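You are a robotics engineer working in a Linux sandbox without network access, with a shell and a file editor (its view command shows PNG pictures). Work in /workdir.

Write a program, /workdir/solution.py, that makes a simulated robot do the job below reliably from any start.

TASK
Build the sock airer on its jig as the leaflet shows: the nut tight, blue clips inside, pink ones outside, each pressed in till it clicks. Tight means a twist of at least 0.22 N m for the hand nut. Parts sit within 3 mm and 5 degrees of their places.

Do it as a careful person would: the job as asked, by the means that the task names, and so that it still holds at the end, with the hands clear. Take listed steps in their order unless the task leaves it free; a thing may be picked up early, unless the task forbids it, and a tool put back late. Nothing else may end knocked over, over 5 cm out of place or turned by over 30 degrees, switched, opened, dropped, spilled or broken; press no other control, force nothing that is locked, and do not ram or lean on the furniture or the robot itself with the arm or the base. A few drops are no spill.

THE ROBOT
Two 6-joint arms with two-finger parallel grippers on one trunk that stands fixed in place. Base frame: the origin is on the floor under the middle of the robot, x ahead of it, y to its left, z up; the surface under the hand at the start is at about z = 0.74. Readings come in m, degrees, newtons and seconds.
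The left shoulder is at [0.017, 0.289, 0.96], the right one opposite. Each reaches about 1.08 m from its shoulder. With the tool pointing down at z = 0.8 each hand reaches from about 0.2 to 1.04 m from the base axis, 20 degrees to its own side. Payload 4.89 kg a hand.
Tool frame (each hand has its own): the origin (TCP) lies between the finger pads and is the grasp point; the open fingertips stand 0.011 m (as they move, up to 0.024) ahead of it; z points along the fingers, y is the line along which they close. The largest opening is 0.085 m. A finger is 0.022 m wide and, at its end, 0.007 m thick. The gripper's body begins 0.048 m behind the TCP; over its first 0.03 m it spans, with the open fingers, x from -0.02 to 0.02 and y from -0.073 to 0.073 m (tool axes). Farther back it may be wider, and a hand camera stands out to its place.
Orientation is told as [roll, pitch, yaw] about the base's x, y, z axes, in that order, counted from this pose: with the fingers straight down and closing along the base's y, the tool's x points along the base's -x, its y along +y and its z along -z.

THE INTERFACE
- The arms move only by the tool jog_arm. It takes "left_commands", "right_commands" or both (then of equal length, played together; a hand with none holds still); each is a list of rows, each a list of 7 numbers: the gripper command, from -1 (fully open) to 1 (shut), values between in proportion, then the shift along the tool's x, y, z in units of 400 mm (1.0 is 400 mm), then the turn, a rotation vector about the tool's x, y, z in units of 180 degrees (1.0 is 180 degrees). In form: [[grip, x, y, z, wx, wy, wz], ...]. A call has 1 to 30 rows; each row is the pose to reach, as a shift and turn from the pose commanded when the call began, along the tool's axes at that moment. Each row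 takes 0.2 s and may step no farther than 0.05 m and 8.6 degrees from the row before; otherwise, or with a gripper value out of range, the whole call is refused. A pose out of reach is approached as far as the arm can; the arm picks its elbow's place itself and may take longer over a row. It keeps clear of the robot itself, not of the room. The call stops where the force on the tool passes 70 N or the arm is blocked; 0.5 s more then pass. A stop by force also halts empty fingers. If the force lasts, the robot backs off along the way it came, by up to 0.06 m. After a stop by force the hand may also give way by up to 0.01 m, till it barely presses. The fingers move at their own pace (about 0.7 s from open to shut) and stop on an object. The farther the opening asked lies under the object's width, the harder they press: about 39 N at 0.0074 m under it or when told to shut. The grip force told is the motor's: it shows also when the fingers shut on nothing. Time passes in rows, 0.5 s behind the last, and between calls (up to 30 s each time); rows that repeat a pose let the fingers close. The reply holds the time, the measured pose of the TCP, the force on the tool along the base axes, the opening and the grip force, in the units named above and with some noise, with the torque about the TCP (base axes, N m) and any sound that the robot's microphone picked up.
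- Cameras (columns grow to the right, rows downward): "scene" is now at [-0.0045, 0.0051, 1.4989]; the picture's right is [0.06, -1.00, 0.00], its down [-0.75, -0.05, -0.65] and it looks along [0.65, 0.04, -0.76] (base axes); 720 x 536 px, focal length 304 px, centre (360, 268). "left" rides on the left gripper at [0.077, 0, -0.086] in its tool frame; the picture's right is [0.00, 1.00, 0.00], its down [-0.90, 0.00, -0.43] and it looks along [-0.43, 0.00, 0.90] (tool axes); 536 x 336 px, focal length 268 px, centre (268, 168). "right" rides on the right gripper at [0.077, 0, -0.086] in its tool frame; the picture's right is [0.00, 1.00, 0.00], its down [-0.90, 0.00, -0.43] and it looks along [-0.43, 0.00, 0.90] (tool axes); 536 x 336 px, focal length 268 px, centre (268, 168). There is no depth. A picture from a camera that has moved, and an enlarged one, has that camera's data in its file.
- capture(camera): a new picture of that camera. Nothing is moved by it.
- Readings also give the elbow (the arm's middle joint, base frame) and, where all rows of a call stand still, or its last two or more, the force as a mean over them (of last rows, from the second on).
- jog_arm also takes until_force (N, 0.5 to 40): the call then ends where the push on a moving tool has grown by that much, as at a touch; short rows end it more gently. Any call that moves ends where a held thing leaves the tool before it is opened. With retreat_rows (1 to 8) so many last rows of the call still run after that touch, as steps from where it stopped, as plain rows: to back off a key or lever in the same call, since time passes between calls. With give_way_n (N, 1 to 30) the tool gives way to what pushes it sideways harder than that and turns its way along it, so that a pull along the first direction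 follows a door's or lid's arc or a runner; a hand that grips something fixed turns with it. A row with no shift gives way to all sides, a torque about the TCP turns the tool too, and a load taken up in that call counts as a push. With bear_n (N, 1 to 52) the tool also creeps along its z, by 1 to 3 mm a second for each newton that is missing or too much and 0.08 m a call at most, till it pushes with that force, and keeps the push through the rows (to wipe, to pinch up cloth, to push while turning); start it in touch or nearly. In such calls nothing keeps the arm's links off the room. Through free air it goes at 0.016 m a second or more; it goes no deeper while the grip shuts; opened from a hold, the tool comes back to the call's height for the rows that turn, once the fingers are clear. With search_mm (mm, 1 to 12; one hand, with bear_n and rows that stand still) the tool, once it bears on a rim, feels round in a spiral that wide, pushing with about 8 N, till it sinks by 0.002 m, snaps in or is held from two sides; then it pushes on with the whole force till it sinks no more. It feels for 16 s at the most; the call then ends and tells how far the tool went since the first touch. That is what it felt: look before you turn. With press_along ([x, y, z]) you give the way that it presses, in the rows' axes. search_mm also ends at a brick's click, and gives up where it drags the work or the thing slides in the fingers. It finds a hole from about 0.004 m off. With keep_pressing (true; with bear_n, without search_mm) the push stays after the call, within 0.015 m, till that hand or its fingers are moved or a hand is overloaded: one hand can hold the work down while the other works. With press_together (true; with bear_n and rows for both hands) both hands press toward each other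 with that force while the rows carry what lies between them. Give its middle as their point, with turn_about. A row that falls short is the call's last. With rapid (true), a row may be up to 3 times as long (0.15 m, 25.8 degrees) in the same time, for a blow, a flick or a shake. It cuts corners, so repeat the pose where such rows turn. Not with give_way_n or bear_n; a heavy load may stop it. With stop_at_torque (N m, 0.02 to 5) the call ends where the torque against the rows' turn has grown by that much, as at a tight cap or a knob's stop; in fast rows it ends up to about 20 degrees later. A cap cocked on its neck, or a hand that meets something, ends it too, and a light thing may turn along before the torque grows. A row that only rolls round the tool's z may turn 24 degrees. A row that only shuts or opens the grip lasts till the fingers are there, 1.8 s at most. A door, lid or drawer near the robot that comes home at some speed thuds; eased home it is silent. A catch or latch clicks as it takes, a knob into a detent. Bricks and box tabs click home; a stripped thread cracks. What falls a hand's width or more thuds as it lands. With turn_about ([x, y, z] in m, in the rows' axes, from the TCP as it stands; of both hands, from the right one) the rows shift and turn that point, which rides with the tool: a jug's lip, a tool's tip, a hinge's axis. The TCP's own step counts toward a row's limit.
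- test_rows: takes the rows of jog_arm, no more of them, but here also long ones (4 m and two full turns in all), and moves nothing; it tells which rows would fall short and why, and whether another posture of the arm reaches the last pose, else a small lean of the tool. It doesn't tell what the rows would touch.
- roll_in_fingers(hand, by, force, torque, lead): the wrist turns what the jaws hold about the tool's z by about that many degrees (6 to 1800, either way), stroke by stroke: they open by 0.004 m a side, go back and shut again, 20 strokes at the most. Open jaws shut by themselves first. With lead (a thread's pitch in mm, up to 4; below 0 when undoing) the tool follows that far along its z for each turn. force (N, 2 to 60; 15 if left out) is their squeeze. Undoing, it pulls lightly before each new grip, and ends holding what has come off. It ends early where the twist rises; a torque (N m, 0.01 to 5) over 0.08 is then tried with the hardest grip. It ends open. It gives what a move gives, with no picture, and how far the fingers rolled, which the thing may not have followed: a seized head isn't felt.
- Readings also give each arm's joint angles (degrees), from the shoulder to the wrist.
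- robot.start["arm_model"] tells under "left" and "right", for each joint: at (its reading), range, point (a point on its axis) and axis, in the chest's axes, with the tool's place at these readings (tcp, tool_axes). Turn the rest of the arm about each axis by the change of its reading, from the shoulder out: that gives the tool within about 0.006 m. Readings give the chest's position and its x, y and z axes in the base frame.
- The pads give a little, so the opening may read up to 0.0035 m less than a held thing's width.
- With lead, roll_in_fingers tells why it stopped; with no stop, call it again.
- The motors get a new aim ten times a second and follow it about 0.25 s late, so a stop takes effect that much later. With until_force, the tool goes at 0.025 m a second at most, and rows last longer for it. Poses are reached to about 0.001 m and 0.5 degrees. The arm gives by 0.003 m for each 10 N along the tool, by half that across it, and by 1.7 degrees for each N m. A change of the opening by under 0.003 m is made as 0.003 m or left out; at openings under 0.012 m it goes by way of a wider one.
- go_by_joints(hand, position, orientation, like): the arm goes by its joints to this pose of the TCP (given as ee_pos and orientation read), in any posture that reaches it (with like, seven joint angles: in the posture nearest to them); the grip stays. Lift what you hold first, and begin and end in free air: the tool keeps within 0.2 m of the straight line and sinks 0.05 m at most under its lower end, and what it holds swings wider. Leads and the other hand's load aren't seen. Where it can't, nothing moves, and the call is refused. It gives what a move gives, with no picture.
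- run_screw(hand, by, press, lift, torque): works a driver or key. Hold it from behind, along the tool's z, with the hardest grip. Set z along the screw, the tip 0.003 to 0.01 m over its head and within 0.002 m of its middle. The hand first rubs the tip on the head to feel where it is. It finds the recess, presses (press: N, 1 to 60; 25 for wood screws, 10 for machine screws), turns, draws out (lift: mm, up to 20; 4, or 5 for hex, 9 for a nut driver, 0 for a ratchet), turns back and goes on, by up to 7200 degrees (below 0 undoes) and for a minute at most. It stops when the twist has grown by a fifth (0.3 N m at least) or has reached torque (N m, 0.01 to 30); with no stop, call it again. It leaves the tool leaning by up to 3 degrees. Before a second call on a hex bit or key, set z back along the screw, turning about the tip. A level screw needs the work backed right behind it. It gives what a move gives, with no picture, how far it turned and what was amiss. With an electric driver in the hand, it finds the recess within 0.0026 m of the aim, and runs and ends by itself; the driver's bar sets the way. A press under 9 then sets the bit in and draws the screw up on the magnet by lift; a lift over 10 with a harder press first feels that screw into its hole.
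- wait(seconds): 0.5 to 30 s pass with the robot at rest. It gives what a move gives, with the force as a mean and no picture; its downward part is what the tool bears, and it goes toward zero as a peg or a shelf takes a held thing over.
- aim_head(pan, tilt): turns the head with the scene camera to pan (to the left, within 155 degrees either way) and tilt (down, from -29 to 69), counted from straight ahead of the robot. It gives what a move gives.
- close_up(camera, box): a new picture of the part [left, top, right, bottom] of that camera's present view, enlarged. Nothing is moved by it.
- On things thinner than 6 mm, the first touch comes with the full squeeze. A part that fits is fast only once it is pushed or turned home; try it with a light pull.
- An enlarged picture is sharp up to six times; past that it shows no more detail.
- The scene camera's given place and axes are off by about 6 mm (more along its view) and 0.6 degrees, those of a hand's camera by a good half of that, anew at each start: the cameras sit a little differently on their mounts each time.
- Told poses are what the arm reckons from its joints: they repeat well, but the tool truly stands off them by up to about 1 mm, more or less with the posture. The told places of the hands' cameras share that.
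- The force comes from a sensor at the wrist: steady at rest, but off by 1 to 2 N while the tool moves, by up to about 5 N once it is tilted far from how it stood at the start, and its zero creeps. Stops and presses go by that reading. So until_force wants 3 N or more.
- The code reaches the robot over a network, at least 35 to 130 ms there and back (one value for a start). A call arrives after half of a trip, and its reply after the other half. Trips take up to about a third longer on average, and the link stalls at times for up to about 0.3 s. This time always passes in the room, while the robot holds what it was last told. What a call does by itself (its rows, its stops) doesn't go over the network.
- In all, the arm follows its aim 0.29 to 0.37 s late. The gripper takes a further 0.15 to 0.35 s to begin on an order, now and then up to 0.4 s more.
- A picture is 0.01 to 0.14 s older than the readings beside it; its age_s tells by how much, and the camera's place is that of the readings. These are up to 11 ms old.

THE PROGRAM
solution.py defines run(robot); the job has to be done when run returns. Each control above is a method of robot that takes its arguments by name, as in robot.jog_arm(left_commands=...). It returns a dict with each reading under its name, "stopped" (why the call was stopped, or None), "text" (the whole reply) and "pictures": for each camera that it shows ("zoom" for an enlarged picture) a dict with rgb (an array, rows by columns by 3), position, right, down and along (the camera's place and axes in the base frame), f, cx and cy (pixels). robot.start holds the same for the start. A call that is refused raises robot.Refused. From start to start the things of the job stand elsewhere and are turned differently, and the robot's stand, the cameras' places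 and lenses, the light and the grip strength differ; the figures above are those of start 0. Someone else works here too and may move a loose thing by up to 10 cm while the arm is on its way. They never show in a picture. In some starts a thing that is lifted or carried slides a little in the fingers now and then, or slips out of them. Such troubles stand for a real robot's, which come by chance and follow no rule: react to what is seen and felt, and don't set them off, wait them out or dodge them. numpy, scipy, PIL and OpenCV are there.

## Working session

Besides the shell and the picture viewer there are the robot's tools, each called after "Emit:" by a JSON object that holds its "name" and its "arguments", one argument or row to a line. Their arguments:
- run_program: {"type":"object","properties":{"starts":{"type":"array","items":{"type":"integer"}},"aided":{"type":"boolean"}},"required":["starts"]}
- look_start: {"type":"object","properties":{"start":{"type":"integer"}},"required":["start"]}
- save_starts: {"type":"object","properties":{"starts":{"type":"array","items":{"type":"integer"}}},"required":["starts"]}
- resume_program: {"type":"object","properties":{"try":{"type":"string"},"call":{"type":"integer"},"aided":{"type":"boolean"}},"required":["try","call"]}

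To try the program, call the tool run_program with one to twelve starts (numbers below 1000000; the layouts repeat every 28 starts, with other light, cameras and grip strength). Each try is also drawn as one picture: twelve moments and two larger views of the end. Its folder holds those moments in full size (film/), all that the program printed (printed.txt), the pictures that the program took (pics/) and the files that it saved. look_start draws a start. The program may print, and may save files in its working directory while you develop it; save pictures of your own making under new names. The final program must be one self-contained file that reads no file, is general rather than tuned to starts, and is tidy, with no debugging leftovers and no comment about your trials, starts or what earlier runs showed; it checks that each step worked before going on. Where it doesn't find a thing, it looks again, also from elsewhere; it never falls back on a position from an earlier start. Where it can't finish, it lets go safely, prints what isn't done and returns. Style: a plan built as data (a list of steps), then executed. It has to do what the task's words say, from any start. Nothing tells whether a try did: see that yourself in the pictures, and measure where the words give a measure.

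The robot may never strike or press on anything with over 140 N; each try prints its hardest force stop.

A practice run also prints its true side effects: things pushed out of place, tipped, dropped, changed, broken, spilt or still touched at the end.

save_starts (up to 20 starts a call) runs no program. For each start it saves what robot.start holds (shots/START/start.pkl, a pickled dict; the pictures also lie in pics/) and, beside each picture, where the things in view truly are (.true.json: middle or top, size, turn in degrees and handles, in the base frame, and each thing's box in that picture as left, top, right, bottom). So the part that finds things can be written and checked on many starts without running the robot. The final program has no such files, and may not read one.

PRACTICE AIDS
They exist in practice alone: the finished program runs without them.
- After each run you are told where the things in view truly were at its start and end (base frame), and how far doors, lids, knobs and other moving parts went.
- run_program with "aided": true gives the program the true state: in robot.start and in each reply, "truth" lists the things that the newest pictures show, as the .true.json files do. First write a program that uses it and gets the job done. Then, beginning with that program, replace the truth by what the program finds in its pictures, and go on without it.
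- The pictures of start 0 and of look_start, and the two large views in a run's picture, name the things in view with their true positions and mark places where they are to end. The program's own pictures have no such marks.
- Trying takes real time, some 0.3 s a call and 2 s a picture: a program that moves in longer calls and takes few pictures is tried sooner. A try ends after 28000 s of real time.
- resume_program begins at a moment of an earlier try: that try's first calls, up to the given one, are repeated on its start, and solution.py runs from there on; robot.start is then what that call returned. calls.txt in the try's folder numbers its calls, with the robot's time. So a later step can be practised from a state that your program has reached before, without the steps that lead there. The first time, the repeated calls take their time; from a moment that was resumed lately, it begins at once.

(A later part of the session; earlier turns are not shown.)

Emit:
{"name": "run_program", "arguments": {
  "starts": [4,5,7,9,11,12,15,18,2,16,19,22],
  "aided": true
}}

```text
start 4: the program ran to its end; ended at 1307 s after 507 calls; force stops 0; side effects: none; picture: runs/026_start4/film.png
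truly, at the start (base frame, m): airer arm middle [0.537, 0.1, 0.747], turned 4.0 degrees; airer arm middle [0.677, 0.156, 0.747], turned 13.0 degrees; airer arm middle [0.596, 0.277, 0.747], turned -1.0 degrees; airer arm middle [0.71, 0.227, 0.747], turned 13.0 degrees; airer arm middle [0.45, 0.029, 0.747], turned -23.0 degrees; airer arm middle [0.712, 0.368, 0.747], turned -51.0 degrees; sock clip middle [0.788, -0.36, 0.778], turned 34.0 degrees; sock clip middle [0.745, -0.39, 0.778], turned 34.0 degrees; sock clip middle [0.677, -0.381, 0.778], turned 34.0 degrees; sock clip middle [0.762, -0.322, 0.778], turned 34.0 degrees; sock clip middle [0.625, -0.305, 0.778], turned 34.0 degrees; sock clip middle [0.651, -0.343, 0.778], turned 34.0 degrees; sock clip middle [0.668, -0.276, 0.778], turned 34.0 degrees; sock clip middle [0.72, -0.352, 0.778], turned 34.0 degrees; sock clip middle [0.736, -0.284, 0.778], turned 34.0 degrees; sock clip middle [0.694, -0.314, 0.778], turned 34.0 degrees
truly, at the end (base frame, m): airer arm middle [0.696, -0.139, 0.825], turned -29.0 degrees; airer arm middle [0.694, -0.058, 0.825], turned 31.0 degrees; airer arm middle [0.556, -0.057, 0.825], turned 147.0 degrees; airer arm middle [0.556, -0.142, 0.825], turned -148.0 degrees; airer arm middle [0.624, -0.019, 0.825], turned 91.0 degrees; airer arm middle [0.627, -0.181, 0.825], turned -88.0 degrees; sock clip middle [0.627, -0.178, 0.854], turned 92.0 degrees; sock clip middle [0.558, -0.141, 0.854], turned 32.0 degrees; sock clip middle [0.559, -0.059, 0.854], turned 147.0 degrees; sock clip middle [0.692, -0.06, 0.854], turned 32.0 degrees; sock clip middle [0.694, -0.138, 0.854], turned -28.0 degrees; sock clip middle [0.624, -0.021, 0.854], turned 92.0 degrees;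 sock clip middle [0.738, -0.032, 0.854], turned 31.0 degrees; sock clip middle [0.513, -0.03, 0.854], turned 147.0 degrees; sock clip middle [0.741, -0.164, 0.854], turned -29.0 degrees; sock clip middle [0.623, 0.033, 0.854], turned 92.0 degrees
square up the airer again: the arms are not made out on the jig
square up the airer again: the arms are not made out on the jig
square up the airer again: the arms are not made out on the jig
square up the airer again: the arms are not made out on the jig
Not done: square up the airer again, check the clips

start 5: the program ran to its end; ended at 1514 s after 593 calls; force stops 0; side effects: none; picture: runs/026_start5/film.png
truly, at the start (base frame, m): airer arm middle [0.829, 0.167, 0.747], turned -4.0 degrees; airer arm middle [0.847, 0.313, 0.747], turned -80.0 degrees; airer arm middle [0.779, 0.274, 0.747], turned -87.0 degrees; airer arm middle [0.587, 0.338, 0.747], turned 18.0 degrees; airer arm middle [0.651, 0.202, 0.747], turned -144.0 degrees; airer arm middle [0.688, 0.443, 0.747], turned -67.0 degrees; sock clip middle [0.694, -0.308, 0.778], turned -37.0 degrees; sock clip middle [0.653, -0.277, 0.778], turned -37.0 degrees; sock clip middle [0.638, -0.209, 0.778], turned -37.0 degrees; sock clip middle [0.722, -0.271, 0.778], turned -37.0 degrees; sock clip middle [0.693, -0.135, 0.778], turned -37.0 degrees; sock clip middle [0.666, -0.172, 0.778], turned -37.0 degrees; sock clip middle [0.735, -0.166, 0.778], turned -37.0 degrees; sock clip middle [0.68, -0.24, 0.778], turned -37.0 degrees; sock clip middle [0.749, -0.234, 0.778], turned -37.0 degrees; sock clip middle [0.708, -0.203, 0.778], turned -37.0 degrees
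truly, at the end (base frame, m): airer arm middle [0.776, -0.082, 0.825], turned -89.0 degrees; airer arm middle [0.776, 0.081, 0.825], turned 90.0 degrees; airer arm middle [0.846, 0.04, 0.825], turned 30.0 degrees; airer arm middle [0.706, 0.041, 0.825], turned 150.0 degrees; airer arm middle [0.846, -0.041, 0.825], turned -29.0 degrees; airer arm middle [0.705, -0.04, 0.825], turned -150.0 degrees; sock clip middle [0.708, -0.039, 0.854], turned 31.0 degrees; sock clip middle [0.708, 0.039, 0.854], turned -30.0 degrees; sock clip middle [0.843, 0.038, 0.854], turned 30.0 degrees; sock clip middle [0.776, 0.078, 0.854], turned -90.0 degrees; sock clip middle [0.693, -0.135, 0.778], turned -37.0 degrees; sock clip middle [0.843, -0.039, 0.854], turned -29.0 degrees; sock clip middle [0.735, -0.166, 0.778], turned -37.0 degrees; sock clip middle [0.68, -0.24, 0.778], turned -37.0 degrees; sock clip middle [0.749, -0.234, 0.778], turned -37.0 degrees; sock clip middle [0.708, -0.203, 0.778], turned -37.0 degrees
fit blue clip 6: the fingers did not get the blue clip
fit blue clip 6: the fingers did not get the blue clip
fit blue clip 6: the fingers did not get the blue clip
fit blue clip 6: the fingers did not get the blue clip
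Not done: fit blue clip 6, fit pink clip 1, fit pink clip 2, fit pink clip 3, fit pink clip 4, fit pink clip 5, fit pink clip 6, square up the airer again, check the clips

start 7: the program ran to its end; ended at 1174 s after 465 calls; force stops 0; side effects: none; picture: runs/026_start7/film.png
truly, at the start (base frame, m): airer arm middle [0.688, 0.349, 0.747], turned -12.0 degrees; airer arm middle [0.877, 0.137, 0.747], turned 40.0 degrees; airer arm middle [0.764, 0.231, 0.747], turned 8.0 degrees; airer arm middle [0.91, 0.28, 0.747], turned 28.0 degrees; airer arm middle [0.675, 0.086, 0.747], turned 57.0 degrees; airer arm middle [0.789, 0.419, 0.747], turned 78.0 degrees; sock clip middle [0.807, -0.415, 0.778], turned -13.0 degrees; sock clip middle [0.756, -0.404, 0.778], turned -13.0 degrees; sock clip middle [0.716, -0.347, 0.778], turned -13.0 degrees; sock clip middle [0.817, -0.37, 0.778], turned -13.0 degrees; sock clip middle [0.736, -0.258, 0.778], turned -13.0 degrees; sock clip middle [0.726, -0.303, 0.778], turned -13.0 degrees; sock clip middle [0.787, -0.269, 0.778], turned -13.0 degrees; sock clip middle [0.766, -0.359, 0.778], turned -13.0 degrees; sock clip middle [0.827, -0.326, 0.778], turned -13.0 degrees; sock clip middle [0.777, -0.314, 0.778], turned -13.0 degrees
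truly, at the end (base frame, m): airer arm middle [0.828, -0.131, 0.826], turned -88.0 degrees; airer arm middle [0.823, 0.031, 0.826], turned 92.0 degrees; airer arm middle [0.755, -0.091, 0.826], turned -149.0 degrees; airer arm middle [0.898, -0.088, 0.825], turned -26.0 degrees; airer arm middle [0.754, -0.012, 0.825], turned 153.0 degrees; airer arm middle [0.895, -0.008, 0.826], turned 32.0 degrees; sock clip middle [0.895, -0.086, 0.856], turned -27.0 degrees; sock clip middle [0.827, -0.128, 0.855], turned 92.0 degrees; sock clip middle [0.756, -0.014, 0.854], turned -27.0 degrees; sock clip middle [0.758, -0.09, 0.854], turned 31.0 degrees; sock clip middle [0.892, -0.009, 0.855], turned 31.0 degrees; sock clip middle [0.823, 0.028, 0.854], turned 93.0 degrees; sock clip middle [0.787, -0.269, 0.778], turned -13.0 degrees; sock clip middle [0.767, -0.359, 0.778], turned -13.0 degrees; sock clip middle [0.828, -0.325, 0.778], turned -13.0 degrees; sock clip middle [0.777, -0.314, 0.778], turned -13.0 degrees
fit arm 6: the left hand did not get where it was sent: stopped in row 8 (left hand): the held thing left the tool; the commanded pose is now the measured one
solution.py:1755: UserWarning: Gimbal lock detected. Setting third angle to zero since it is not possible to uniquely determine all angles.
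  if after: log(name.upper(), '->', after(r, *a, **k))
fit blue clip 6: the right hand did not get where it was sent: stopped in row 6 (right hand): the held thing left the tool; the commanded pose is now the measured one
fit blue clip 6: the right hand did not get where it was sent: None
fit blue clip 6: the right hand did not get where it was sent: None
fit blue clip 6: the right hand did not get where it was sent: None
Not done: fit blue clip 6, fit pink clip 1, fit pink clip 2, fit pink clip 3, fit pink clip 4, fit pink clip 5, fit pink clip 6, square up the airer again, check the clips

start 9: the program ran to its end; ended at 1168 s after 437 calls; force stops 0; side effects: none; picture: runs/026_start9/film.png
truly, at the start (base frame, m): airer arm middle [0.575, 0.164, 0.747], turned 171.0 degrees; airer arm middle [0.787, 0.206, 0.747], turned 147.0 degrees; airer arm middle [0.815, 0.277, 0.747], turned 2.0 degrees; airer arm middle [0.959, -0.037, 0.747], turned -32.0 degrees; airer arm middle [0.723, 0.373, 0.747], turned 153.0 degrees; airer arm middle [0.841, 0.394, 0.747], turned -114.0 degrees; sock clip middle [0.795, -0.349, 0.778], turned -15.0 degrees; sock clip middle [0.744, -0.336, 0.778], turned -15.0 degrees; sock clip middle [0.706, -0.278, 0.778], turned -15.0 degrees; sock clip middle [0.806, -0.305, 0.778], turned -15.0 degrees; sock clip middle [0.729, -0.189, 0.778], turned -15.0 degrees; sock clip middle [0.717, -0.234, 0.778], turned -15.0 degrees; sock clip middle [0.779, -0.203, 0.778], turned -15.0 degrees; sock clip middle [0.756, -0.292, 0.778], turned -15.0 degrees; sock clip middle [0.818, -0.26, 0.778], turned -15.0 degrees; sock clip middle [0.767, -0.247, 0.778], turned -15.0 degrees
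truly, at the end (base frame, m): airer arm middle [0.705, 0.041, 0.825], turned 150.0 degrees; airer arm middle [0.845, 0.041, 0.825], turned 31.0 degrees; airer arm middle [0.774, 0.081, 0.825], turned 91.0 degrees; airer arm middle [0.846, -0.039, 0.825], turned -28.0 degrees; airer arm middle [0.705, -0.04, 0.825], turned -149.0 degrees; airer arm middle [0.775, -0.081, 0.825], turned -90.0 degrees; sock clip middle [0.843, -0.038, 0.854], turned -28.0 degrees; sock clip middle [0.775, -0.078, 0.854], turned 91.0 degrees; sock clip middle [0.708, 0.04, 0.854], turned -30.0 degrees; sock clip middle [0.708, -0.039, 0.854], turned 31.0 degrees; sock clip middle [0.842, 0.039, 0.854], turned 30.0 degrees; sock clip middle [0.774, 0.078, 0.854], turned 91.0 degrees; sock clip middle [0.889, 0.067, 0.854], turned 30.0 degrees; sock clip middle [0.662, -0.067, 0.854], turned 31.0 degrees; sock clip middle [0.775, -0.132, 0.854], turned -90.0 degrees; sock clip middle [0.661, 0.067, 0.854], turned -30.0 degrees
start the nut: the left hand did not get where it was sent: stopped in row 8 (left hand): the held thing left the tool; the commanded pose is now the measured one
The airer is built.

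start 11: the program ran to its end; ended at 1140 s after 458 calls; force stops 0; side effects: none; picture: runs/026_start11/film.png
truly, at the start (base frame, m): airer arm middle [0.777, 0.11, 0.747], turned -14.0 degrees; airer arm middle [0.584, 0.169, 0.747], turned -159.0 degrees; airer arm middle [0.522, 0.03, 0.747], turned -176.0 degrees; airer arm middle [0.728, 0.189, 0.747], turned -151.0 degrees; airer arm middle [0.69, 0.356, 0.747], turned 85.0 degrees; airer arm middle [0.562, 0.339, 0.747], turned 84.0 degrees; sock clip middle [0.719, -0.455, 0.778], turned -34.0 degrees; sock clip middle [0.676, -0.426, 0.778], turned -34.0 degrees; sock clip middle [0.659, -0.358, 0.778], turned -34.0 degrees; sock clip middle [0.745, -0.417, 0.778], turned -34.0 degrees; sock clip middle [0.711, -0.282, 0.778], turned -34.0 degrees; sock clip middle [0.685, -0.32, 0.778], turned -34.0 degrees; sock clip middle [0.754, -0.312, 0.778], turned -34.0 degrees; sock clip middle [0.702, -0.388, 0.778], turned -34.0 degrees; sock clip middle [0.771, -0.379, 0.778], turned -34.0 degrees; sock clip middle [0.728, -0.35, 0.778], turned -34.0 degrees
truly, at the end (base frame, m): airer arm middle [0.796, -0.091, 0.825], turned -30.0 degrees; airer arm middle [0.726, 0.031, 0.825], turned 90.0 degrees; airer arm middle [0.655, -0.011, 0.825], turned 152.0 degrees; airer arm middle [0.796, -0.01, 0.825], turned 30.0 degrees; airer arm middle [0.726, -0.131, 0.825], turned -88.0 degrees; airer arm middle [0.654, -0.087, 0.825], turned -153.0 degrees; sock clip middle [0.793, -0.09, 0.854], turned -30.0 degrees; sock clip middle [0.657, -0.086, 0.854], turned 27.0 degrees; sock clip middle [0.658, -0.012, 0.854], turned -29.0 degrees; sock clip middle [0.726, -0.128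, 0.854], turned -89.0 degrees; sock clip middle [0.793, -0.012, 0.854], turned 31.0 degrees; sock clip middle [0.726, 0.028, 0.854], turned -90.0 degrees; sock clip middle [0.84, 0.015, 0.854], turned 30.0 degrees; sock clip middle [0.84, -0.117, 0.854], turned -30.0 degrees; sock clip middle [0.728, -0.182, 0.854], turned -88.0 degrees; sock clip middle [0.61, 0.014, 0.854], turned -28.0 degrees
The airer is built.

start 12: the program ran to its end; ended at 1263 s after 463 calls; force stops 0; side effects: none; picture: runs/026_start12/film.png
truly, at the start (base frame, m): airer arm middle [0.612, 0.179, 0.747], turned 143.0 degrees; airer arm middle [0.78, 0.449, 0.747], turned -33.0 degrees; airer arm middle [0.625, 0.273, 0.747], turned 22.0 degrees; airer arm middle [0.653, 0.36, 0.747], turned 168.0 degrees; airer arm middle [0.884, 0.334, 0.747], turned 62.0 degrees; airer arm middle [0.772, 0.186, 0.747], turned -81.0 degrees; sock clip middle [0.776, -0.335, 0.778], turned 3.0 degrees; sock clip middle [0.724, -0.338, 0.778], turned 3.0 degrees; sock clip middle [0.669, -0.295, 0.778], turned 3.0 degrees; sock clip middle [0.773, -0.289, 0.778], turned 3.0 degrees; sock clip middle [0.664, -0.203, 0.778], turned 3.0 degrees; sock clip middle [0.667, -0.249, 0.778], turned 3.0 degrees; sock clip middle [0.716, -0.2, 0.778], turned 3.0 degrees; sock clip middle [0.721, -0.292, 0.778], turned 3.0 degrees; sock clip middle [0.771, -0.243, 0.778], turned 3.0 degrees; sock clip middle [0.719, -0.246, 0.778], turned 3.0 degrees
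truly, at the end (base frame, m): airer arm middle [0.845, 0.042, 0.825], turned 32.0 degrees; airer arm middle [0.776, -0.081, 0.825], turned -89.0 degrees; airer arm middle [0.775, 0.082, 0.825], turned 90.0 degrees; airer arm middle [0.705, 0.041, 0.825], turned 150.0 degrees; airer arm middle [0.705, -0.04, 0.825], turned -150.0 degrees; airer arm middle [0.846, -0.039, 0.825], turned -28.0 degrees; sock clip middle [0.776, -0.078, 0.854], turned 91.0 degrees; sock clip middle [0.708, -0.039, 0.854], turned 30.0 degrees; sock clip middle [0.708, 0.039, 0.854], turned -29.0 degrees; sock clip middle [0.842, 0.04, 0.854], turned 32.0 degrees; sock clip middle [0.843, -0.038, 0.854], turned -28.0 degrees; sock clip middle [0.775, 0.079, 0.854], turned 90.0 degrees; sock clip middle [0.888, 0.069, 0.854], turned 32.0 degrees; sock clip middle [0.777, -0.132, 0.854], turned 91.0 degrees; sock clip middle [0.661, -0.066, 0.854], turned 31.0 degrees; sock clip middle [0.661, 0.066, 0.854], turned -30.0 degrees
fit arm 2: the left hand did not get where it was sent: stopped in row 7 (left hand): the held thing left the tool; the commanded pose is now the measured one
The airer is built.

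start 15: the program ran to its end; ended at 1240 s after 480 calls; force stops 0; side effects: none; picture: runs/026_start15/film.png
truly, at the start (base frame, m): airer arm middle [0.691, 0.172, 0.747], turned -174.0 degrees; airer arm middle [0.523, 0.421, 0.747], turned -153.0 degrees; airer arm middle [0.653, 0.243, 0.747], turned 26.0 degrees; airer arm middle [0.615, 0.31, 0.747], turned 2.0 degrees; airer arm middle [0.759, 0.345, 0.747], turned 7.0 degrees; airer arm middle [0.74, 0.464, 0.747], turned -133.0 degrees; sock clip middle [0.662, -0.361, 0.778], turned -28.0 degrees; sock clip middle [0.616, -0.336, 0.778], turned -28.0 degrees; sock clip middle [0.593, -0.271, 0.778], turned -28.0 degrees; sock clip middle [0.684, -0.321, 0.778], turned -28.0 degrees; sock clip middle [0.636, -0.19, 0.778], turned -28.0 degrees; sock clip middle [0.615, -0.231, 0.778], turned -28.0 degrees; sock clip middle [0.682, -0.215, 0.778], turned -28.0 degrees; sock clip middle [0.638, -0.296, 0.778], turned -28.0 degrees; sock clip middle [0.706, -0.28, 0.778], turned -28.0 degrees; sock clip middle [0.66, -0.256, 0.778], turned -28.0 degrees
truly, at the end (base frame, m): airer arm middle [0.676, -0.081, 0.825], turned -89.0 degrees; airer arm middle [0.605, 0.041, 0.825], turned 151.0 degrees; airer arm middle [0.745, -0.04, 0.825], turned -29.0 degrees; airer arm middle [0.745, 0.041, 0.825], turned 32.0 degrees; airer arm middle [0.675, 0.081, 0.825], turned 91.0 degrees; airer arm middle [0.605, -0.041, 0.825], turned -150.0 degrees; sock clip middle [0.676, -0.078, 0.854], turned -88.0 degrees; sock clip middle [0.607, -0.039, 0.854], turned 31.0 degrees; sock clip middle [0.675, 0.078, 0.854], turned -89.0 degrees; sock clip middle [0.608, 0.039, 0.854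], turned -29.0 degrees; sock clip middle [0.743, -0.039, 0.854], turned -29.0 degrees; sock clip middle [0.742, 0.039, 0.854], turned 31.0 degrees; sock clip middle [0.79, -0.065, 0.854], turned -29.0 degrees; sock clip middle [0.561, 0.066, 0.854], turned -29.0 degrees; sock clip middle [0.677, -0.132, 0.854], turned -89.0 degrees; sock clip middle [0.674, 0.132, 0.854], turned -89.0 degrees
tighten the nut: the nut is loose, 1 mm over the arms
square up the airer again: the arms are not made out on the jig
The airer is built.

start 18: the program ran to its end; ended at 1102 s after 421 calls; force stops 0; side effects: none; picture: runs/026_start18/film.png
truly, at the start (base frame, m): airer arm middle [0.638, 0.127, 0.747], turned -173.0 degrees; airer arm middle [0.903, 0.283, 0.747], turned 111.0 degrees; airer arm middle [0.607, 0.222, 0.747], turned 174.0 degrees; airer arm middle [0.856, 0.471, 0.747], turned 144.0 degrees; airer arm middle [0.743, 0.377, 0.747], turned -177.0 degrees; airer arm middle [0.781, 0.319, 0.747], turned -13.0 degrees; sock clip middle [0.735, -0.263, 0.778], turned 31.0 degrees; sock clip middle [0.691, -0.289, 0.778], turned 31.0 degrees; sock clip middle [0.623, -0.276, 0.778], turned 31.0 degrees; sock clip middle [0.712, -0.223, 0.778], turned 31.0 degrees; sock clip middle [0.576, -0.197, 0.778], turned 31.0 degrees; sock clip middle [0.599, -0.237, 0.778], turned 31.0 degrees; sock clip middle [0.62, -0.171, 0.778], turned 31.0 degrees; sock clip middle [0.667, -0.25, 0.778], turned 31.0 degrees; sock clip middle [0.688, -0.184, 0.778], turned 31.0 degrees; sock clip middle [0.644, -0.21, 0.778], turned 31.0 degrees
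truly, at the end (base frame, m): airer arm middle [0.774, 0.081, 0.825], turned 91.0 degrees; airer arm middle [0.845, 0.041, 0.825], turned 31.0 degrees; airer arm middle [0.845, -0.041, 0.825], turned -29.0 degrees; airer arm middle [0.776, -0.081, 0.825], turned -89.0 degrees; airer arm middle [0.705, 0.04, 0.825], turned 151.0 degrees; airer arm middle [0.705, -0.041, 0.825], turned -149.0 degrees; sock clip middle [0.843, 0.039, 0.854], turned 31.0 degrees; sock clip middle [0.708, -0.039, 0.854], turned 30.0 degrees; sock clip middle [0.776, -0.078, 0.854], turned 91.0 degrees; sock clip middle [0.842, -0.039, 0.854], turned -29.0 degrees; sock clip middle [0.775, 0.078, 0.854], turned 91.0 degrees; sock clip middle [0.707, 0.039, 0.854], turned -30.0 degrees; sock clip middle [0.773, 0.132, 0.854], turned 91.0 degrees; sock clip middle [0.661, -0.067, 0.854], turned 30.0 degrees; sock clip middle [0.89, -0.066, 0.854], turned -29.0 degrees; sock clip middle [0.66, 0.065, 0.854], turned -30.0 degrees
The airer is built.

start 2: the program ran to its end; ended at 1055 s after 400 calls; force stops 0; side effects: none; picture: runs/026_start2/film.png
truly, at the start (base frame, m): airer arm middle [0.782, 0.242, 0.747], turned -33.0 degrees; airer arm middle [0.818, 0.489, 0.747], turned 16.0 degrees; airer arm middle [0.644, 0.389, 0.747], turned -83.0 degrees; airer arm middle [0.785, 0.346, 0.747], turned -25.0 degrees; airer arm middle [0.762, 0.438, 0.747], turned 2.0 degrees; airer arm middle [0.578, 0.133, 0.747], turned -119.0 degrees; sock clip middle [0.956, -0.239, 0.778], turned 17.0 degrees; sock clip middle [0.906, -0.254, 0.778], turned 17.0 degrees; sock clip middle [0.843, -0.225, 0.778], turned 17.0 degrees; sock clip middle [0.943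, -0.195, 0.778], turned 17.0 degrees; sock clip middle [0.817, -0.137, 0.778], turned 17.0 degrees; sock clip middle [0.83, -0.181, 0.778], turned 17.0 degrees; sock clip middle [0.866, -0.122, 0.778], turned 17.0 degrees; sock clip middle [0.893, -0.21, 0.778], turned 17.0 degrees; sock clip middle [0.93, -0.151, 0.778], turned 17.0 degrees; sock clip middle [0.88, -0.166, 0.778], turned 17.0 degrees
truly, at the end (base frame, m): airer arm middle [0.846, 0.09, 0.825], turned 30.0 degrees; airer arm middle [0.846, 0.009, 0.825], turned -29.0 degrees; airer arm middle [0.705, 0.01, 0.825], turned -150.0 degrees; airer arm middle [0.706, 0.09, 0.825], turned 150.0 degrees; airer arm middle [0.775, -0.031, 0.825], turned -90.0 degrees; airer arm middle [0.776, 0.131, 0.825], turned 90.0 degrees; sock clip middle [0.843, 0.011, 0.854], turned -29.0 degrees; sock clip middle [0.775, -0.028, 0.854], turned 90.0 degrees; sock clip middle [0.843, 0.088, 0.854], turned 30.0 degrees; sock clip middle [0.708, 0.011, 0.854], turned 30.0 degrees; sock clip middle [0.776, 0.128, 0.854], turned 90.0 degrees; sock clip middle [0.708, 0.089, 0.854], turned -29.0 degrees; sock clip middle [0.89, 0.116, 0.854], turned 31.0 degrees; sock clip middle [0.775, -0.082, 0.854], turned 90.0 degrees; sock clip middle [0.661, -0.015, 0.854], turned 31.0 degrees; sock clip middle [0.661, 0.116, 0.854], turned -29.0 degrees
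fit pink clip 2: the right hand did not get where it was sent: stopped in row 14 (right hand): the held thing left the tool; the commanded pose is now the measured one
fit pink clip 6: no hand can take the pink clip to its place
fit pink clip 6: no hand can take the pink clip to its place
fit pink clip 6: no hand can take the pink clip to its place
fit pink clip 6: no hand can take the pink clip to its place
Not done: fit pink clip 6, square up the airer again, check the clips

start 16: the program ran to its end; ended at 1044 s after 421 calls; force stops 0; side effects: none; picture: runs/026_start16/film.png
truly, at the start (base frame, m): airer arm middle [0.573, 0.28, 0.747], turned 19.0 degrees; airer arm middle [0.562, 0.362, 0.747], turned -1.0 degrees; airer arm middle [0.657, 0.572, 0.747], turned -74.0 degrees; airer arm middle [0.648, 0.42, 0.747], turned 6.0 degrees; airer arm middle [0.642, 0.463, 0.747], turned 4.0 degrees; airer arm middle [0.436, 0.46, 0.747], turned -78.0 degrees; sock clip middle [0.618, -0.221, 0.778], turned 36.0 degrees; sock clip middle [0.576, -0.251, 0.778], turned 36.0 degrees; sock clip middle [0.507, -0.244, 0.778], turned 36.0 degrees; sock clip middle [0.591, -0.184, 0.778], turned 36.0 degrees; sock clip middle [0.453, -0.17, 0.778], turned 36.0 degrees; sock clip middle [0.48, -0.207, 0.778], turned 36.0 degrees; sock clip middle [0.495, -0.139, 0.778], turned 36.0 degrees; sock clip middle [0.549, -0.214, 0.778], turned 36.0 degrees; sock clip middle [0.564, -0.146, 0.778], turned 36.0 degrees; sock clip middle [0.522, -0.177, 0.778], turned 36.0 degrees
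truly, at the end (base frame, m): airer arm middle [0.696, 0.06, 0.825], turned -29.0 degrees; airer arm middle [0.696, 0.14, 0.825], turned 30.0 degrees; airer arm middle [0.628, 0.018, 0.825], turned -88.0 degrees; airer arm middle [0.625, 0.18, 0.825], turned 90.0 degrees; airer arm middle [0.556, 0.14, 0.825], turned 150.0 degrees; airer arm middle [0.555, 0.059, 0.825], turned -149.0 degrees; sock clip middle [0.558, 0.06, 0.854], turned 30.0 degrees; sock clip middle [0.627, 0.021, 0.854], turned 92.0 degrees; sock clip middle [0.693, 0.061, 0.854], turned 151.0 degrees; sock clip middle [0.693, 0.138, 0.854], turned 30.0 degrees; sock clip middle [0.625, 0.177, 0.854], turned 90.0 degrees; sock clip middle [0.558, 0.138, 0.854], turned 150.0 degrees; sock clip middle [0.511, 0.165, 0.854], turned 150.0 degrees; sock clip middle [0.63, -0.033, 0.854], turned 92.0 degrees; sock clip middle [0.625, 0.231, 0.854], turned 90.0 degrees; sock clip middle [0.511, 0.033, 0.854], turned 30.0 degrees
The airer is built.

start 19: the program ran to its end; ended at 1286 s after 490 calls; force stops 0; side effects: none; picture: runs/026_start19/film.png
truly, at the start (base frame, m): airer arm middle [0.551, 0.167, 0.747], turned 11.0 degrees; airer arm middle [0.407, 0.237, 0.747], turned -134.0 degrees; airer arm middle [0.544, 0.29, 0.747], turned 20.0 degrees; airer arm middle [0.724, 0.283, 0.747], turned -19.0 degrees; airer arm middle [0.564, 0.42, 0.747], turned -12.0 degrees; airer arm middle [0.612, 0.546, 0.747], turned -5.0 degrees; sock clip middle [0.523, -0.323, 0.778], turned -30.0 degrees; sock clip middle [0.479, -0.296, 0.778], turned -30.0 degrees; sock clip middle [0.457, -0.23, 0.778], turned -30.0 degrees; sock clip middle [0.547, -0.283,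 0.778], turned -30.0 degrees; sock clip middle [0.504, -0.151, 0.778], turned -30.0 degrees; sock clip middle [0.48, -0.191, 0.778], turned -30.0 degrees; sock clip middle [0.549, -0.177, 0.778], turned -30.0 degrees; sock clip middle [0.502, -0.257, 0.778], turned -30.0 degrees; sock clip middle [0.57, -0.243, 0.778], turned -30.0 degrees; sock clip middle [0.525, -0.217, 0.778], turned -30.0 degrees
truly, at the end (base frame, m): airer arm middle [0.625, -0.081, 0.825], turned -89.0 degrees; airer arm middle [0.624, 0.081, 0.825], turned 92.0 degrees; airer arm middle [0.695, 0.042, 0.825], turned 32.0 degrees; airer arm middle [0.695, -0.04, 0.825], turned -29.0 degrees; airer arm middle [0.555, 0.04, 0.825], turned 151.0 degrees; airer arm middle [0.555, -0.041, 0.825], turned -149.0 degrees; sock clip middle [0.625, -0.078, 0.854], turned -89.0 degrees; sock clip middle [0.557, -0.039, 0.854], turned 30.0 degrees; sock clip middle [0.624, 0.078, 0.854], turned -87.0 degrees; sock clip middle [0.558, 0.039, 0.854], turned -29.0 degrees; sock clip middle [0.692, -0.039, 0.854], turned -29.0 degrees; sock clip middle [0.692, 0.04, 0.854], turned 32.0 degrees; sock clip middle [0.738, 0.068, 0.854], turned 32.0 degrees; sock clip middle [0.511, -0.067, 0.854], turned 30.0 degrees; sock clip middle [0.511, 0.065, 0.854], turned -29.0 degrees; sock clip middle [0.622, 0.132, 0.854], turned -88.0 degrees
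square up the airer again: the arms are not made out on the jig
The airer is built.

start 22: the program ran to its end; ended at 1182 s after 482 calls; force stops 0; side effects: none; picture: runs/026_start22/film.png
truly, at the start (base frame, m): airer arm middle [0.67, 0.116, 0.747], turned 1.0 degrees; airer arm middle [0.401, 0.057, 0.747], turned -37.0 degrees; airer arm middle [0.696, 0.427, 0.747], turned 15.0 degrees; airer arm middle [0.681, 0.236, 0.747], turned 11.0 degrees; airer arm middle [0.547, 0.319, 0.747], turned -174.0 degrees; airer arm middle [0.418, 0.201, 0.747], turned -6.0 degrees; sock clip middle [0.821, -0.317, 0.778], turned 39.0 degrees; sock clip middle [0.781, -0.349, 0.778], turned 39.0 degrees; sock clip middle [0.712, -0.346, 0.778], turned 39.0 degrees; sock clip middle [0.793, -0.281, 0.778], turned 39.0 degrees; sock clip middle [0.654, -0.274, 0.778], turned 39.0 degrees; sock clip middle [0.683, -0.31, 0.778], turned 39.0 degrees; sock clip middle [0.694, -0.242, 0.778], turned 39.0 degrees; sock clip middle [0.752, -0.313, 0.778], turned 39.0 degrees; sock clip middle [0.764, -0.245, 0.778], turned 39.0 degrees; sock clip middle [0.723, -0.278, 0.778], turned 39.0 degrees
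truly, at the end (base frame, m): airer arm middle [0.624, -0.131, 0.825], turned -90.0 degrees; airer arm middle [0.695, -0.01, 0.825], turned 30.0 degrees; airer arm middle [0.555, -0.089, 0.825], turned -151.0 degrees; airer arm middle [0.695, -0.09, 0.825], turned -29.0 degrees; airer arm middle [0.555, -0.009, 0.825], turned 150.0 degrees; airer arm middle [0.626, 0.031, 0.825], turned 90.0 degrees; sock clip middle [0.624, -0.128, 0.854], turned 90.0 degrees; sock clip middle [0.557, -0.088, 0.854], turned 30.0 degrees; sock clip middle [0.557, -0.01, 0.854], turned 151.0 degrees; sock clip middle [0.693, -0.011, 0.854], turned 30.0 degrees; sock clip middle [0.693, -0.088, 0.854], turned -28.0 degrees; sock clip middle [0.626, 0.028, 0.854], turned 90.0 degrees; sock clip middle [0.739, 0.016, 0.854], turned 30.0 degrees; sock clip middle [0.51, -0.114, 0.854], turned 29.0 degrees; sock clip middle [0.626, 0.082, 0.854], turned 90.0 degrees; sock clip middle [0.51, 0.016, 0.854], turned 151.0 degrees
check the clips: a pink clip is not seen in its place
The airer is built.
```

```bash
cd /workdir && cp -r src tmp/src_026 && python dev/sum.py 026 | cut -c1-170
```

```text
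026_start2 last: 396 pink 6 | grip 38 | snaps 24 32 24 24 24 24 24 24 24 24 24 | survey 1.13 -0.49 0.12 | REAL 1061 s, cpu 54 s
     144 start the nut staged
     144 start the nut: 2p 1l
     308 pink 2 heard: thud 
     308 pink 2 !! stopped in row 14 (right hand): the held thing left the tool
     318 pink 2 found  [856.9 -58.1 745.5 | -107.40 -9.35 -8.48] seen 0.98
     390 pink 6 DRAG -> False 
     390 pink 6 !! no hand can take the pink clip to its place
     392 pink 6 DRAG -> False 
     392 pink 6 !! no hand can take the pink clip to its place
     394 pink 6 DRAG -> False 
     394 pink 6 !! no hand can take the pink clip to its place
     396 pink 6 DRAG -> False 
     396 pink 6 !! no hand can take the pink clip to its place
026_start4 last: 501 square up the airer again | grip 37 | snaps 24 24 24 24 24 24 24 24 24 32 24 24 | survey 1.89 1.42 0.70 0.36 0.38 2.04 1.69 1.92 2.05 1.49 0.64 0.60 
     256 blue 4: 1p 2l
     376 pink 6 staged
     376 pink 6: 2p 2l
     407 square up the airer again !! the arms are not made out on the jig
     439 square up the airer again !! the arms are not made out on the jig
     470 square up the airer again !! the arms are not made out on the jig
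     501 square up the airer again !! the arms are not made out on the jig
026_start5 last: 553 blue 6 | grip 29 | snaps 24 24 24 24 24 | survey 1.33 0.08 | REAL 1454 s, cpu 260 s
     137 arm 6 staged
     137 arm 6: 2p 1l
     162 start the nut staged
     162 start the nut: 2p 1l
     291 blue 6 staged
     291 blue 6 found  [693.3 -135.8 809.8 | 0.22 0.08 142.09] seen 0.83
     291 blue 6 staged
     291 blue 6 found  [693.3 -135.7 809.9 | 0.03 0.00 142.63] seen 0.89
     291 blue 6 staged
     291 blue 6 found  [693.0 -135.8 810.1 | 0.00 0.11 142.65] seen 0.86
     291 blue 6 staged
     291 blue 6 found  [693.0 -135.7 810.1 | -0.01 0.11 143.02] seen 0.83
     291 blue 6 staged
     291 blue 6 !! the fingers did not get the blue clip
     291 blue 6: 4p 0l
     365 blue 6 found  [693.2 -135.8 810.0 | 0.01 0.08 142.89] seen 0.86
     365 blue 6 staged
     365 blue 6 found  [693.0 -135.7 810.0 | 0.14 0.16 142.78] seen 0.89
     365 blue 6 staged
     365 blue 6 found  [693.0 -135.7 809.8 | 0.05 0.05 142.46] seen 0.80
     365 blue 6 staged
     365 blue 6 found  [693.3 -135.9 809.8 | 0.03 -0.07 142.98] seen 0.86
     365 blue 6 staged
     365 blue 6 found  [693.0 -135.7 810.0 | 0.01 0.11 142.57] seen 0.86
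     365 blue 6 staged
     365 blue 6 !! the fingers did not get the blue clip
     365 blue 6: 4p 0l
     451 blue 6 found  [693.1 -135.8 809.9 | -0.10 0.18 143.32] seen 0.88
     451 blue 6 staged
     451 blue 6 found  [693.1 -135.7 810.1 | 0.08 -0.11 -36.95] seen 0.88
     451 blue 6 staged
     451 blue 6 found  [693.1 -135.7 809.8 | -0.08 0.15 142.72] seen 0.89
     451 blue 6 staged
     451 blue 6 found  [693.0 -135.8 810.0 | 0.08 0.10 142.70] seen 0.84
     451 blue 6 staged
     451 blue 6 found  [693.0 -135.8 810.0 | 0.03 0.01 142.69] seen 0.80
     451 blue 6 staged
     451 blue 6 found  [693.1 -135.7 810.1 | -0.23 0.26 143.91] seen 0.87
     451 blue 6 staged
     451 blue 6 !! the fingers did not get the blue clip
     451 blue 6: 5p 0l
     553 blue 6 found  [693.1 -135.8 809.9 | 0.18 0.03 142.23] seen 0.86
     553 blue 6 staged
     553 blue 6 found  [693.2 -135.7 809.9 | -0.15 0.18 143.28] seen 0.87
     553 blue 6 staged
     553 blue 6 !! the fingers did not get the blue clip
026_start7 last: 443 blue 6 | grip 44 | snaps 24 24 32 32 24 | survey 1.56 0.69 0.45 0.32 0.28 | REAL 1316 s, cpu 69 s
     140 arm 6 heard: thud 
     140 arm 6 !! stopped in row 8 (left hand): the held thing left the tool
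     150 arm 6 found  [907.4 245.8 747.6 | 91.07 0.07 -24.72] seen 0.90
     150 arm 6 staged
     150 arm 6 staged
     150 arm 6: 3p 1l
     210 start the nut staged
     210 start the nut: 2p 1l
     366 blue 6 !! stopped in row 6 (right hand): the held thing left the tool
     376 blue 6 found  [833.6 -425.0 807.9 | 8.14 26.23 -2.52] seen 0.90
     376 blue 6 !! None
     408 blue 6 !! None
     408 blue 6: 1p 3l
     443 blue 6 !! None
026_start9 last: 433 check the clips | grip 33 | snaps 24 24 24 24 24 24 24 24 32 32 24 24 | survey 1.38 -0.02 -0.30 0.12 0.13 | REAL 1179 s, cpu 70 s
     136 arm 6 DRAG -> True [
     136 arm 6 found  [960.1 -97.1 752.4 | 0.34 0.23 -33.13] seen 1.00
     172 start the nut staged
     172 start the nut heard: thud 
     172 start the nut !! stopped in row 8 (left hand): the held thing left the tool
     184 start the nut staged
     184 start the nut: 2p 2l
026_start11 last: 454 check the clips | grip 39 | snaps 24 24 24 24 24 32 24 24 24 32 24 32 | survey 2.01 0.65 0.13 0.48 0.16 0.77 | REAL 1207 s, cpu 72 s
     148 arm 6 DRAG -> True [
     148 arm 6 found  [725.4 140.0 751.9 | -0.60 0.05 -14.34] seen 0.97
     181 start the nut staged
     181 start the nut: 2p 1l
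026_start12 last: 459 check the clips | grip 35 | snaps 24 24 24 24 24 24 24 24 32 24 32 24 | survey 1.54 -0.14 -0.46 -0.46 0.84 0.66 0.32 0.16 | REAL 1272 s, cpu 83 s
     77 arm 2 heard: thud 
     77 arm 2 !! stopped in row 7 (left hand): the held thing left the tool
     88 arm 2 found  [616.0 178.8 751.8 | -0.62 0.06 132.63] seen 0.99
     180 start the nut DRAG -> True [
     180 start the nut staged
     180 start the nut: 2p 1l
026_start15 last: 476 check the clips | grip 35 | snaps 32 24 24 24 24 24 32 24 24 32 24 32 | survey 2.01 0.40 0.42 0.40 0.38 1.41 0.54 0.52 0.26 0.20 | REAL 1277 s, cpu 
     139 arm 6 staged
     139 arm 6: 2p 1l
     171 start the nut staged
     171 start the nut: 2p 1l
     200 tighten the nut !! the nut is loose, 1 mm over the arms
     442 square up the airer again !! the arms are not made out on the jig
026_start16 last: 417 check the clips | grip 38 | snaps 32 24 24 24 32 32 24 32 24 24 24 24 | survey 0.67 -0.57 -0.09 0.13 0.08 | REAL 1083 s, cpu 53 s
     139 arm 6 staged
     139 arm 6: 2p 1l
026_start18 last: 417 check the clips | grip 34 | snaps 24 24 24 24 32 24 24 24 32 24 24 24 | survey 2.04 0.12 0.45 -0.02 0.43 | REAL 1128 s, cpu 53 s
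     160 start the nut staged
     160 start the nut: 2p 1l
026_start19 last: 486 check the clips | grip 37 | snaps 24 24 24 32 24 24 24 24 24 24 24 24 | survey 0.55 0.04 1.43 0.63 0.58 0.72 0.49 0.64 0.54 0.86 0.55 -0.18 | REAL 1
     219 blue 2: 1p 2l
     244 blue 3: 1p 2l
     405 square up the airer again !! the arms are not made out on the jig
026_start22 last: 478 check the clips | grip 34 | snaps 24 24 24 24 24 24 32 24 32 24 24 24 | survey 1.08 0.17 1.20 -0.52 0.58 0.62 0.29 -0.21 -0.74 | REAL 1283 s, cpu 11
     58 arm 1 found  [772.6 213.0 751.6 | 0.52 0.08 8.96] seen 1.00
     58 arm 1: 2p 1l
     89 arm 2: 1p 2l
     158 arm 6 staged
     158 arm 6 found  [669.7 115.5 751.4 | -0.09 0.05 1.33] seen 0.96
     158 arm 6 staged
     158 arm 6: 3p 1l
     381 pink 4: 1p 2l
     474 check the clips !! a pink clip is not seen in its place
```

```bash
cd /workdir && for s in 4 11 19; do grep -h "^FINAL" runs/026_start$s/log.txt | cut -c1-900; grep -h "^SURVEY" runs/026_start$s/log.txt | cut -c1-330 | head -3; grep "^MOUNT" runs/026_start$s/log.txt | cut -c1-120; done
```

```text
FINAL arm0(82 1.5 8 y1 t0) arm1(81 1.2 8 y1 t0) arm2(81 0.2 8 y1 t0) arm3(81 -3.1 8 y-3 t0) arm4(80 2.0 8 y2 t0) arm5(81 2.2 8 y2 t0) clip0(79 1.4 37 y2 t0) clip1(78 0.5 37 y2 t0) clip2(79 0.2 37 y2 t0) clip3(77 -2.9 37 y-3 t0) clip4(78 2.1 37 y2 t0) clip5(78 2.2 37 y2 t0) clip0(133 2.2 37 y1 t0) clip1(132 1.5 37 y1 t0) clip2(133 1.0 37 y2 t0) clip3(131 -5.2 37 y-3 t0)
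SURVEY -> 1.89 [1.8 2.4 0.0 | 0.00 -0.00 1.91] [0.2 2.2 0.0 | 0.00 -0.00 2.34] [-0.7 1.7 0.0 | -0.00 -0.00 1.80] [0.1 3.1 0.0 | -0.00 -0.00 2.31] [0.5 3.2 0.0 | -0.00 -0.00 1.55] [1.3 3.6 0.0 | -0.00 0.00 1.56]
SURVEY -> 1.42 [1.8 1.9 0.0 | 0.00 -0.00 1.45] [0.3 1.7 0.0 | 0.00 -0.00 2.33] [-0.7 1.6 0.0 | -0.00 -0.00 1.83] [0.2 0.1 0.0 | -0.00 -0.00 0.32] [0.5 3.1 0.0 | -0.00 -0.00 1.60] [1.3 3.3 0.0 | -0.00 0.00 1.64]
SURVEY -> 0.70 [1.8 1.1 0.0 | 0.00 -0.00 0.95] [0.3 1.3 0.0 | 0.00 -0.00 1.79] [-0.7 0.3 0.0 | -0.00 -0.00 1.32] [0.2 -1.5 0.0 | -0.00 -0.00 -0.21] [0.5 1.7 0.0 | -0.00 -0.00 0.69] [1.3 2.4 0.0 | -0.00 0.00 1.20]
MOUNT jig [625.5 -100.8 818.0 | 0.00 0.00 -30.00] err [-0.1 -2.8 -2.8 | 0.12 0.08 0.03] 7
MOUNT jig [625.5 -100.8 817.9 | 0.00 0.00 -30.00] err [-0.1 -2.9 -2.7 | 0.11 0.08 0.03] 7
MOUNT jig [624.5 -99.8 816.9 | 0.00 0.00 -29.81] err [-1.3 0.4 6.8 | -0.25 0.19 -0.16] 7
MOUNT jig [624.5 -99.8 817.3 | 0.00 0.00 -29.80] err [-1.2 0.8 6.5 | -0.20 0.18 -0.17] 7
FINAL arm0(81 -2.6 7 y-0 t0) arm1(80 -1.7 7 y-0 t0) arm2(79 1.9 7 y2 t0) arm3(80 -2.4 7 y-3 t0) arm4(82 1.0 7 y2 t0) arm5(83 -1.3 7 y-0 t0) clip0(78 -2.8 36 y1 t0) clip1(77 -1.7 36 y-0 t0) clip2(76 1.3 36 y1 t0) clip3(77 -1.8 36 y-3 t0) clip4(79 1.0 36 y1 t0) clip5(80 -2.0 36 y-0 t0) clip0(132 -3.1 36 y-0 t0) clip2(131 2.5 36 y2 t0) clip4(133 2.8 36 y2 t0) clip5(134 -2.1 36 y-0 t0)
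SURVEY -> 2.01 [-1.4 -2.4 -0.0 | 0.00 0.00 -0.17] [-2.6 -1.6 -0.0 | 0.00 0.00 -0.70] [0.2 2.4 0.0 | 0.00 -0.00 1.67] [0.4 2.6 -0.0 | -0.00 -0.00 1.05] [1.3 4.6 -0.0 | -0.00 0.00 2.91] [0.5 2.1 -0.0 | 0.00 0.00 2.20]
SURVEY -> 0.65 [-1.4 -2.4 -0.0 | 0.00 0.00 -0.17] [-2.6 -1.6 -0.0 | 0.00 0.00 -0.70] [0.2 1.0 0.0 | 0.00 -0.00 0.78] [0.3 -1.0 -0.0 | -0.00 -0.00 -1.42] [1.4 3.1 -0.0 | -0.00 0.00 1.95] [0.6 0.9 -0.0 | 0.00 0.00 0.66]
SURVEY -> 0.13 [-1.4 -2.4 -0.0 | 0.00 0.00 -0.17] [-2.6 -1.6 -0.0 | 0.00 0.00 -0.70] [0.2 0.8 0.0 | 0.00 -0.00 0.39] [0.3 -2.7 -0.0 | -0.00 -0.00 -2.43] [1.4 2.6 -0.0 | -0.00 0.00 1.51] [0.6 0.6 -0.0 | 0.00 0.00 0.16]
MOUNT jig [725.1 -50.2 818.3 | 0.00 0.00 30.07] err [-0.3 -1.0 -4.0 | -0.08 -0.12 0.10] 7
MOUNT jig [725.2 -50.3 817.5 | 0.00 0.00 30.06] err [-0.3 -1.7 -3.3 | -0.17 -0.14 0.12] 7
MOUNT jig [724.7 -48.6 817.4 | 0.00 0.00 30.27] err [2.7 4.6 7.1 | -0.25 -0.06 -0.27] 7
MOUNT jig [724.6 -48.6 817.9 | 0.00 0.00 30.24] err [2.7 5.0 6.6 | -0.22 -0.06 -0.24] 7
FINAL arm0(81 0.4 7 y1 t0) arm1(82 1.2 7 y2 t0) arm2(81 0.7 7 y2 t0) arm3(80 0.1 7 y1 t0) arm4(81 0.4 7 y1 t0) arm5(81 0.1 7 y1 t0) clip0(78 -0.2 36 y1 t0) clip1(78 1.0 36 y2 t0) clip2(78 0.7 36 y3 t0) clip3(77 -0.6 36 y1 t0) clip4(78 -0.3 36 y-0 t0) clip5(78 0.1 36 y1 t0) clip1(132 2.1 36 y2 t0) clip2(132 2.6 36 y2 t0) clip3(131 0.3 36 y1 t0) clip4(132 0.8 36 y-0 t0)
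SURVEY -> 0.55 [-0.5 1.4 -0.0 | 0.00 0.00 1.31] [-0.5 -0.3 -0.0 | 0.00 0.00 -0.17] [-1.3 -0.3 -0.0 | 0.00 0.00 -0.12] [0.3 0.6 -0.0 | 0.00 -0.00 0.29] [-0.0 1.9 -0.0 | -0.00 0.00 0.96] [1.5 1.4 -0.0 | 0.00 0.00 1.09]
SURVEY -> 0.04 [-0.5 0.5 -0.0 | 0.00 0.00 0.82] [-0.5 -0.8 -0.0 | 0.00 0.00 -0.14] [-1.3 -1.2 -0.0 | 0.00 0.00 -0.09] [0.3 -0.2 -0.0 | 0.00 -0.00 -0.13] [-0.0 0.9 -0.0 | -0.00 0.00 0.06] [1.5 0.5 -0.0 | 0.00 0.00 1.04]
SURVEY -> 1.43 [1.0 1.1 -0.0 | 0.00 0.00 1.47] [1.4 2.0 -0.0 | 0.00 0.00 2.88] [0.6 2.1 -0.0 | 0.00 0.00 3.47] [-0.7 1.0 -0.0 | 0.00 -0.00 1.14] [-1.3 1.7 -0.0 | -0.00 0.00 1.70] [0.0 1.3 -0.0 | 0.00 0.00 1.60]
MOUNT jig [625.0 -0.9 817.9 | 0.00 0.00 -29.91] err [0.8 -2.4 -3.6 | -0.17 0.11 0.06] 7
MOUNT jig [625.1 -1.0 817.5 | 0.00 0.00 -29.93] err [0.9 -2.8 -3.2 | -0.22 0.09 0.07] 7
MOUNT jig [624.9 -0.0 817.5 | 0.00 0.00 -29.90] err [-3.0 -1.5 -7.1 | 0.30 -0.01 0.05] 7
MOUNT jig [624.8 -0.1 818.1 | 0.00 0.00 -29.91] err [-3.0 -0.9 -7.7 | 0.36 -0.02 0.04] 7
```

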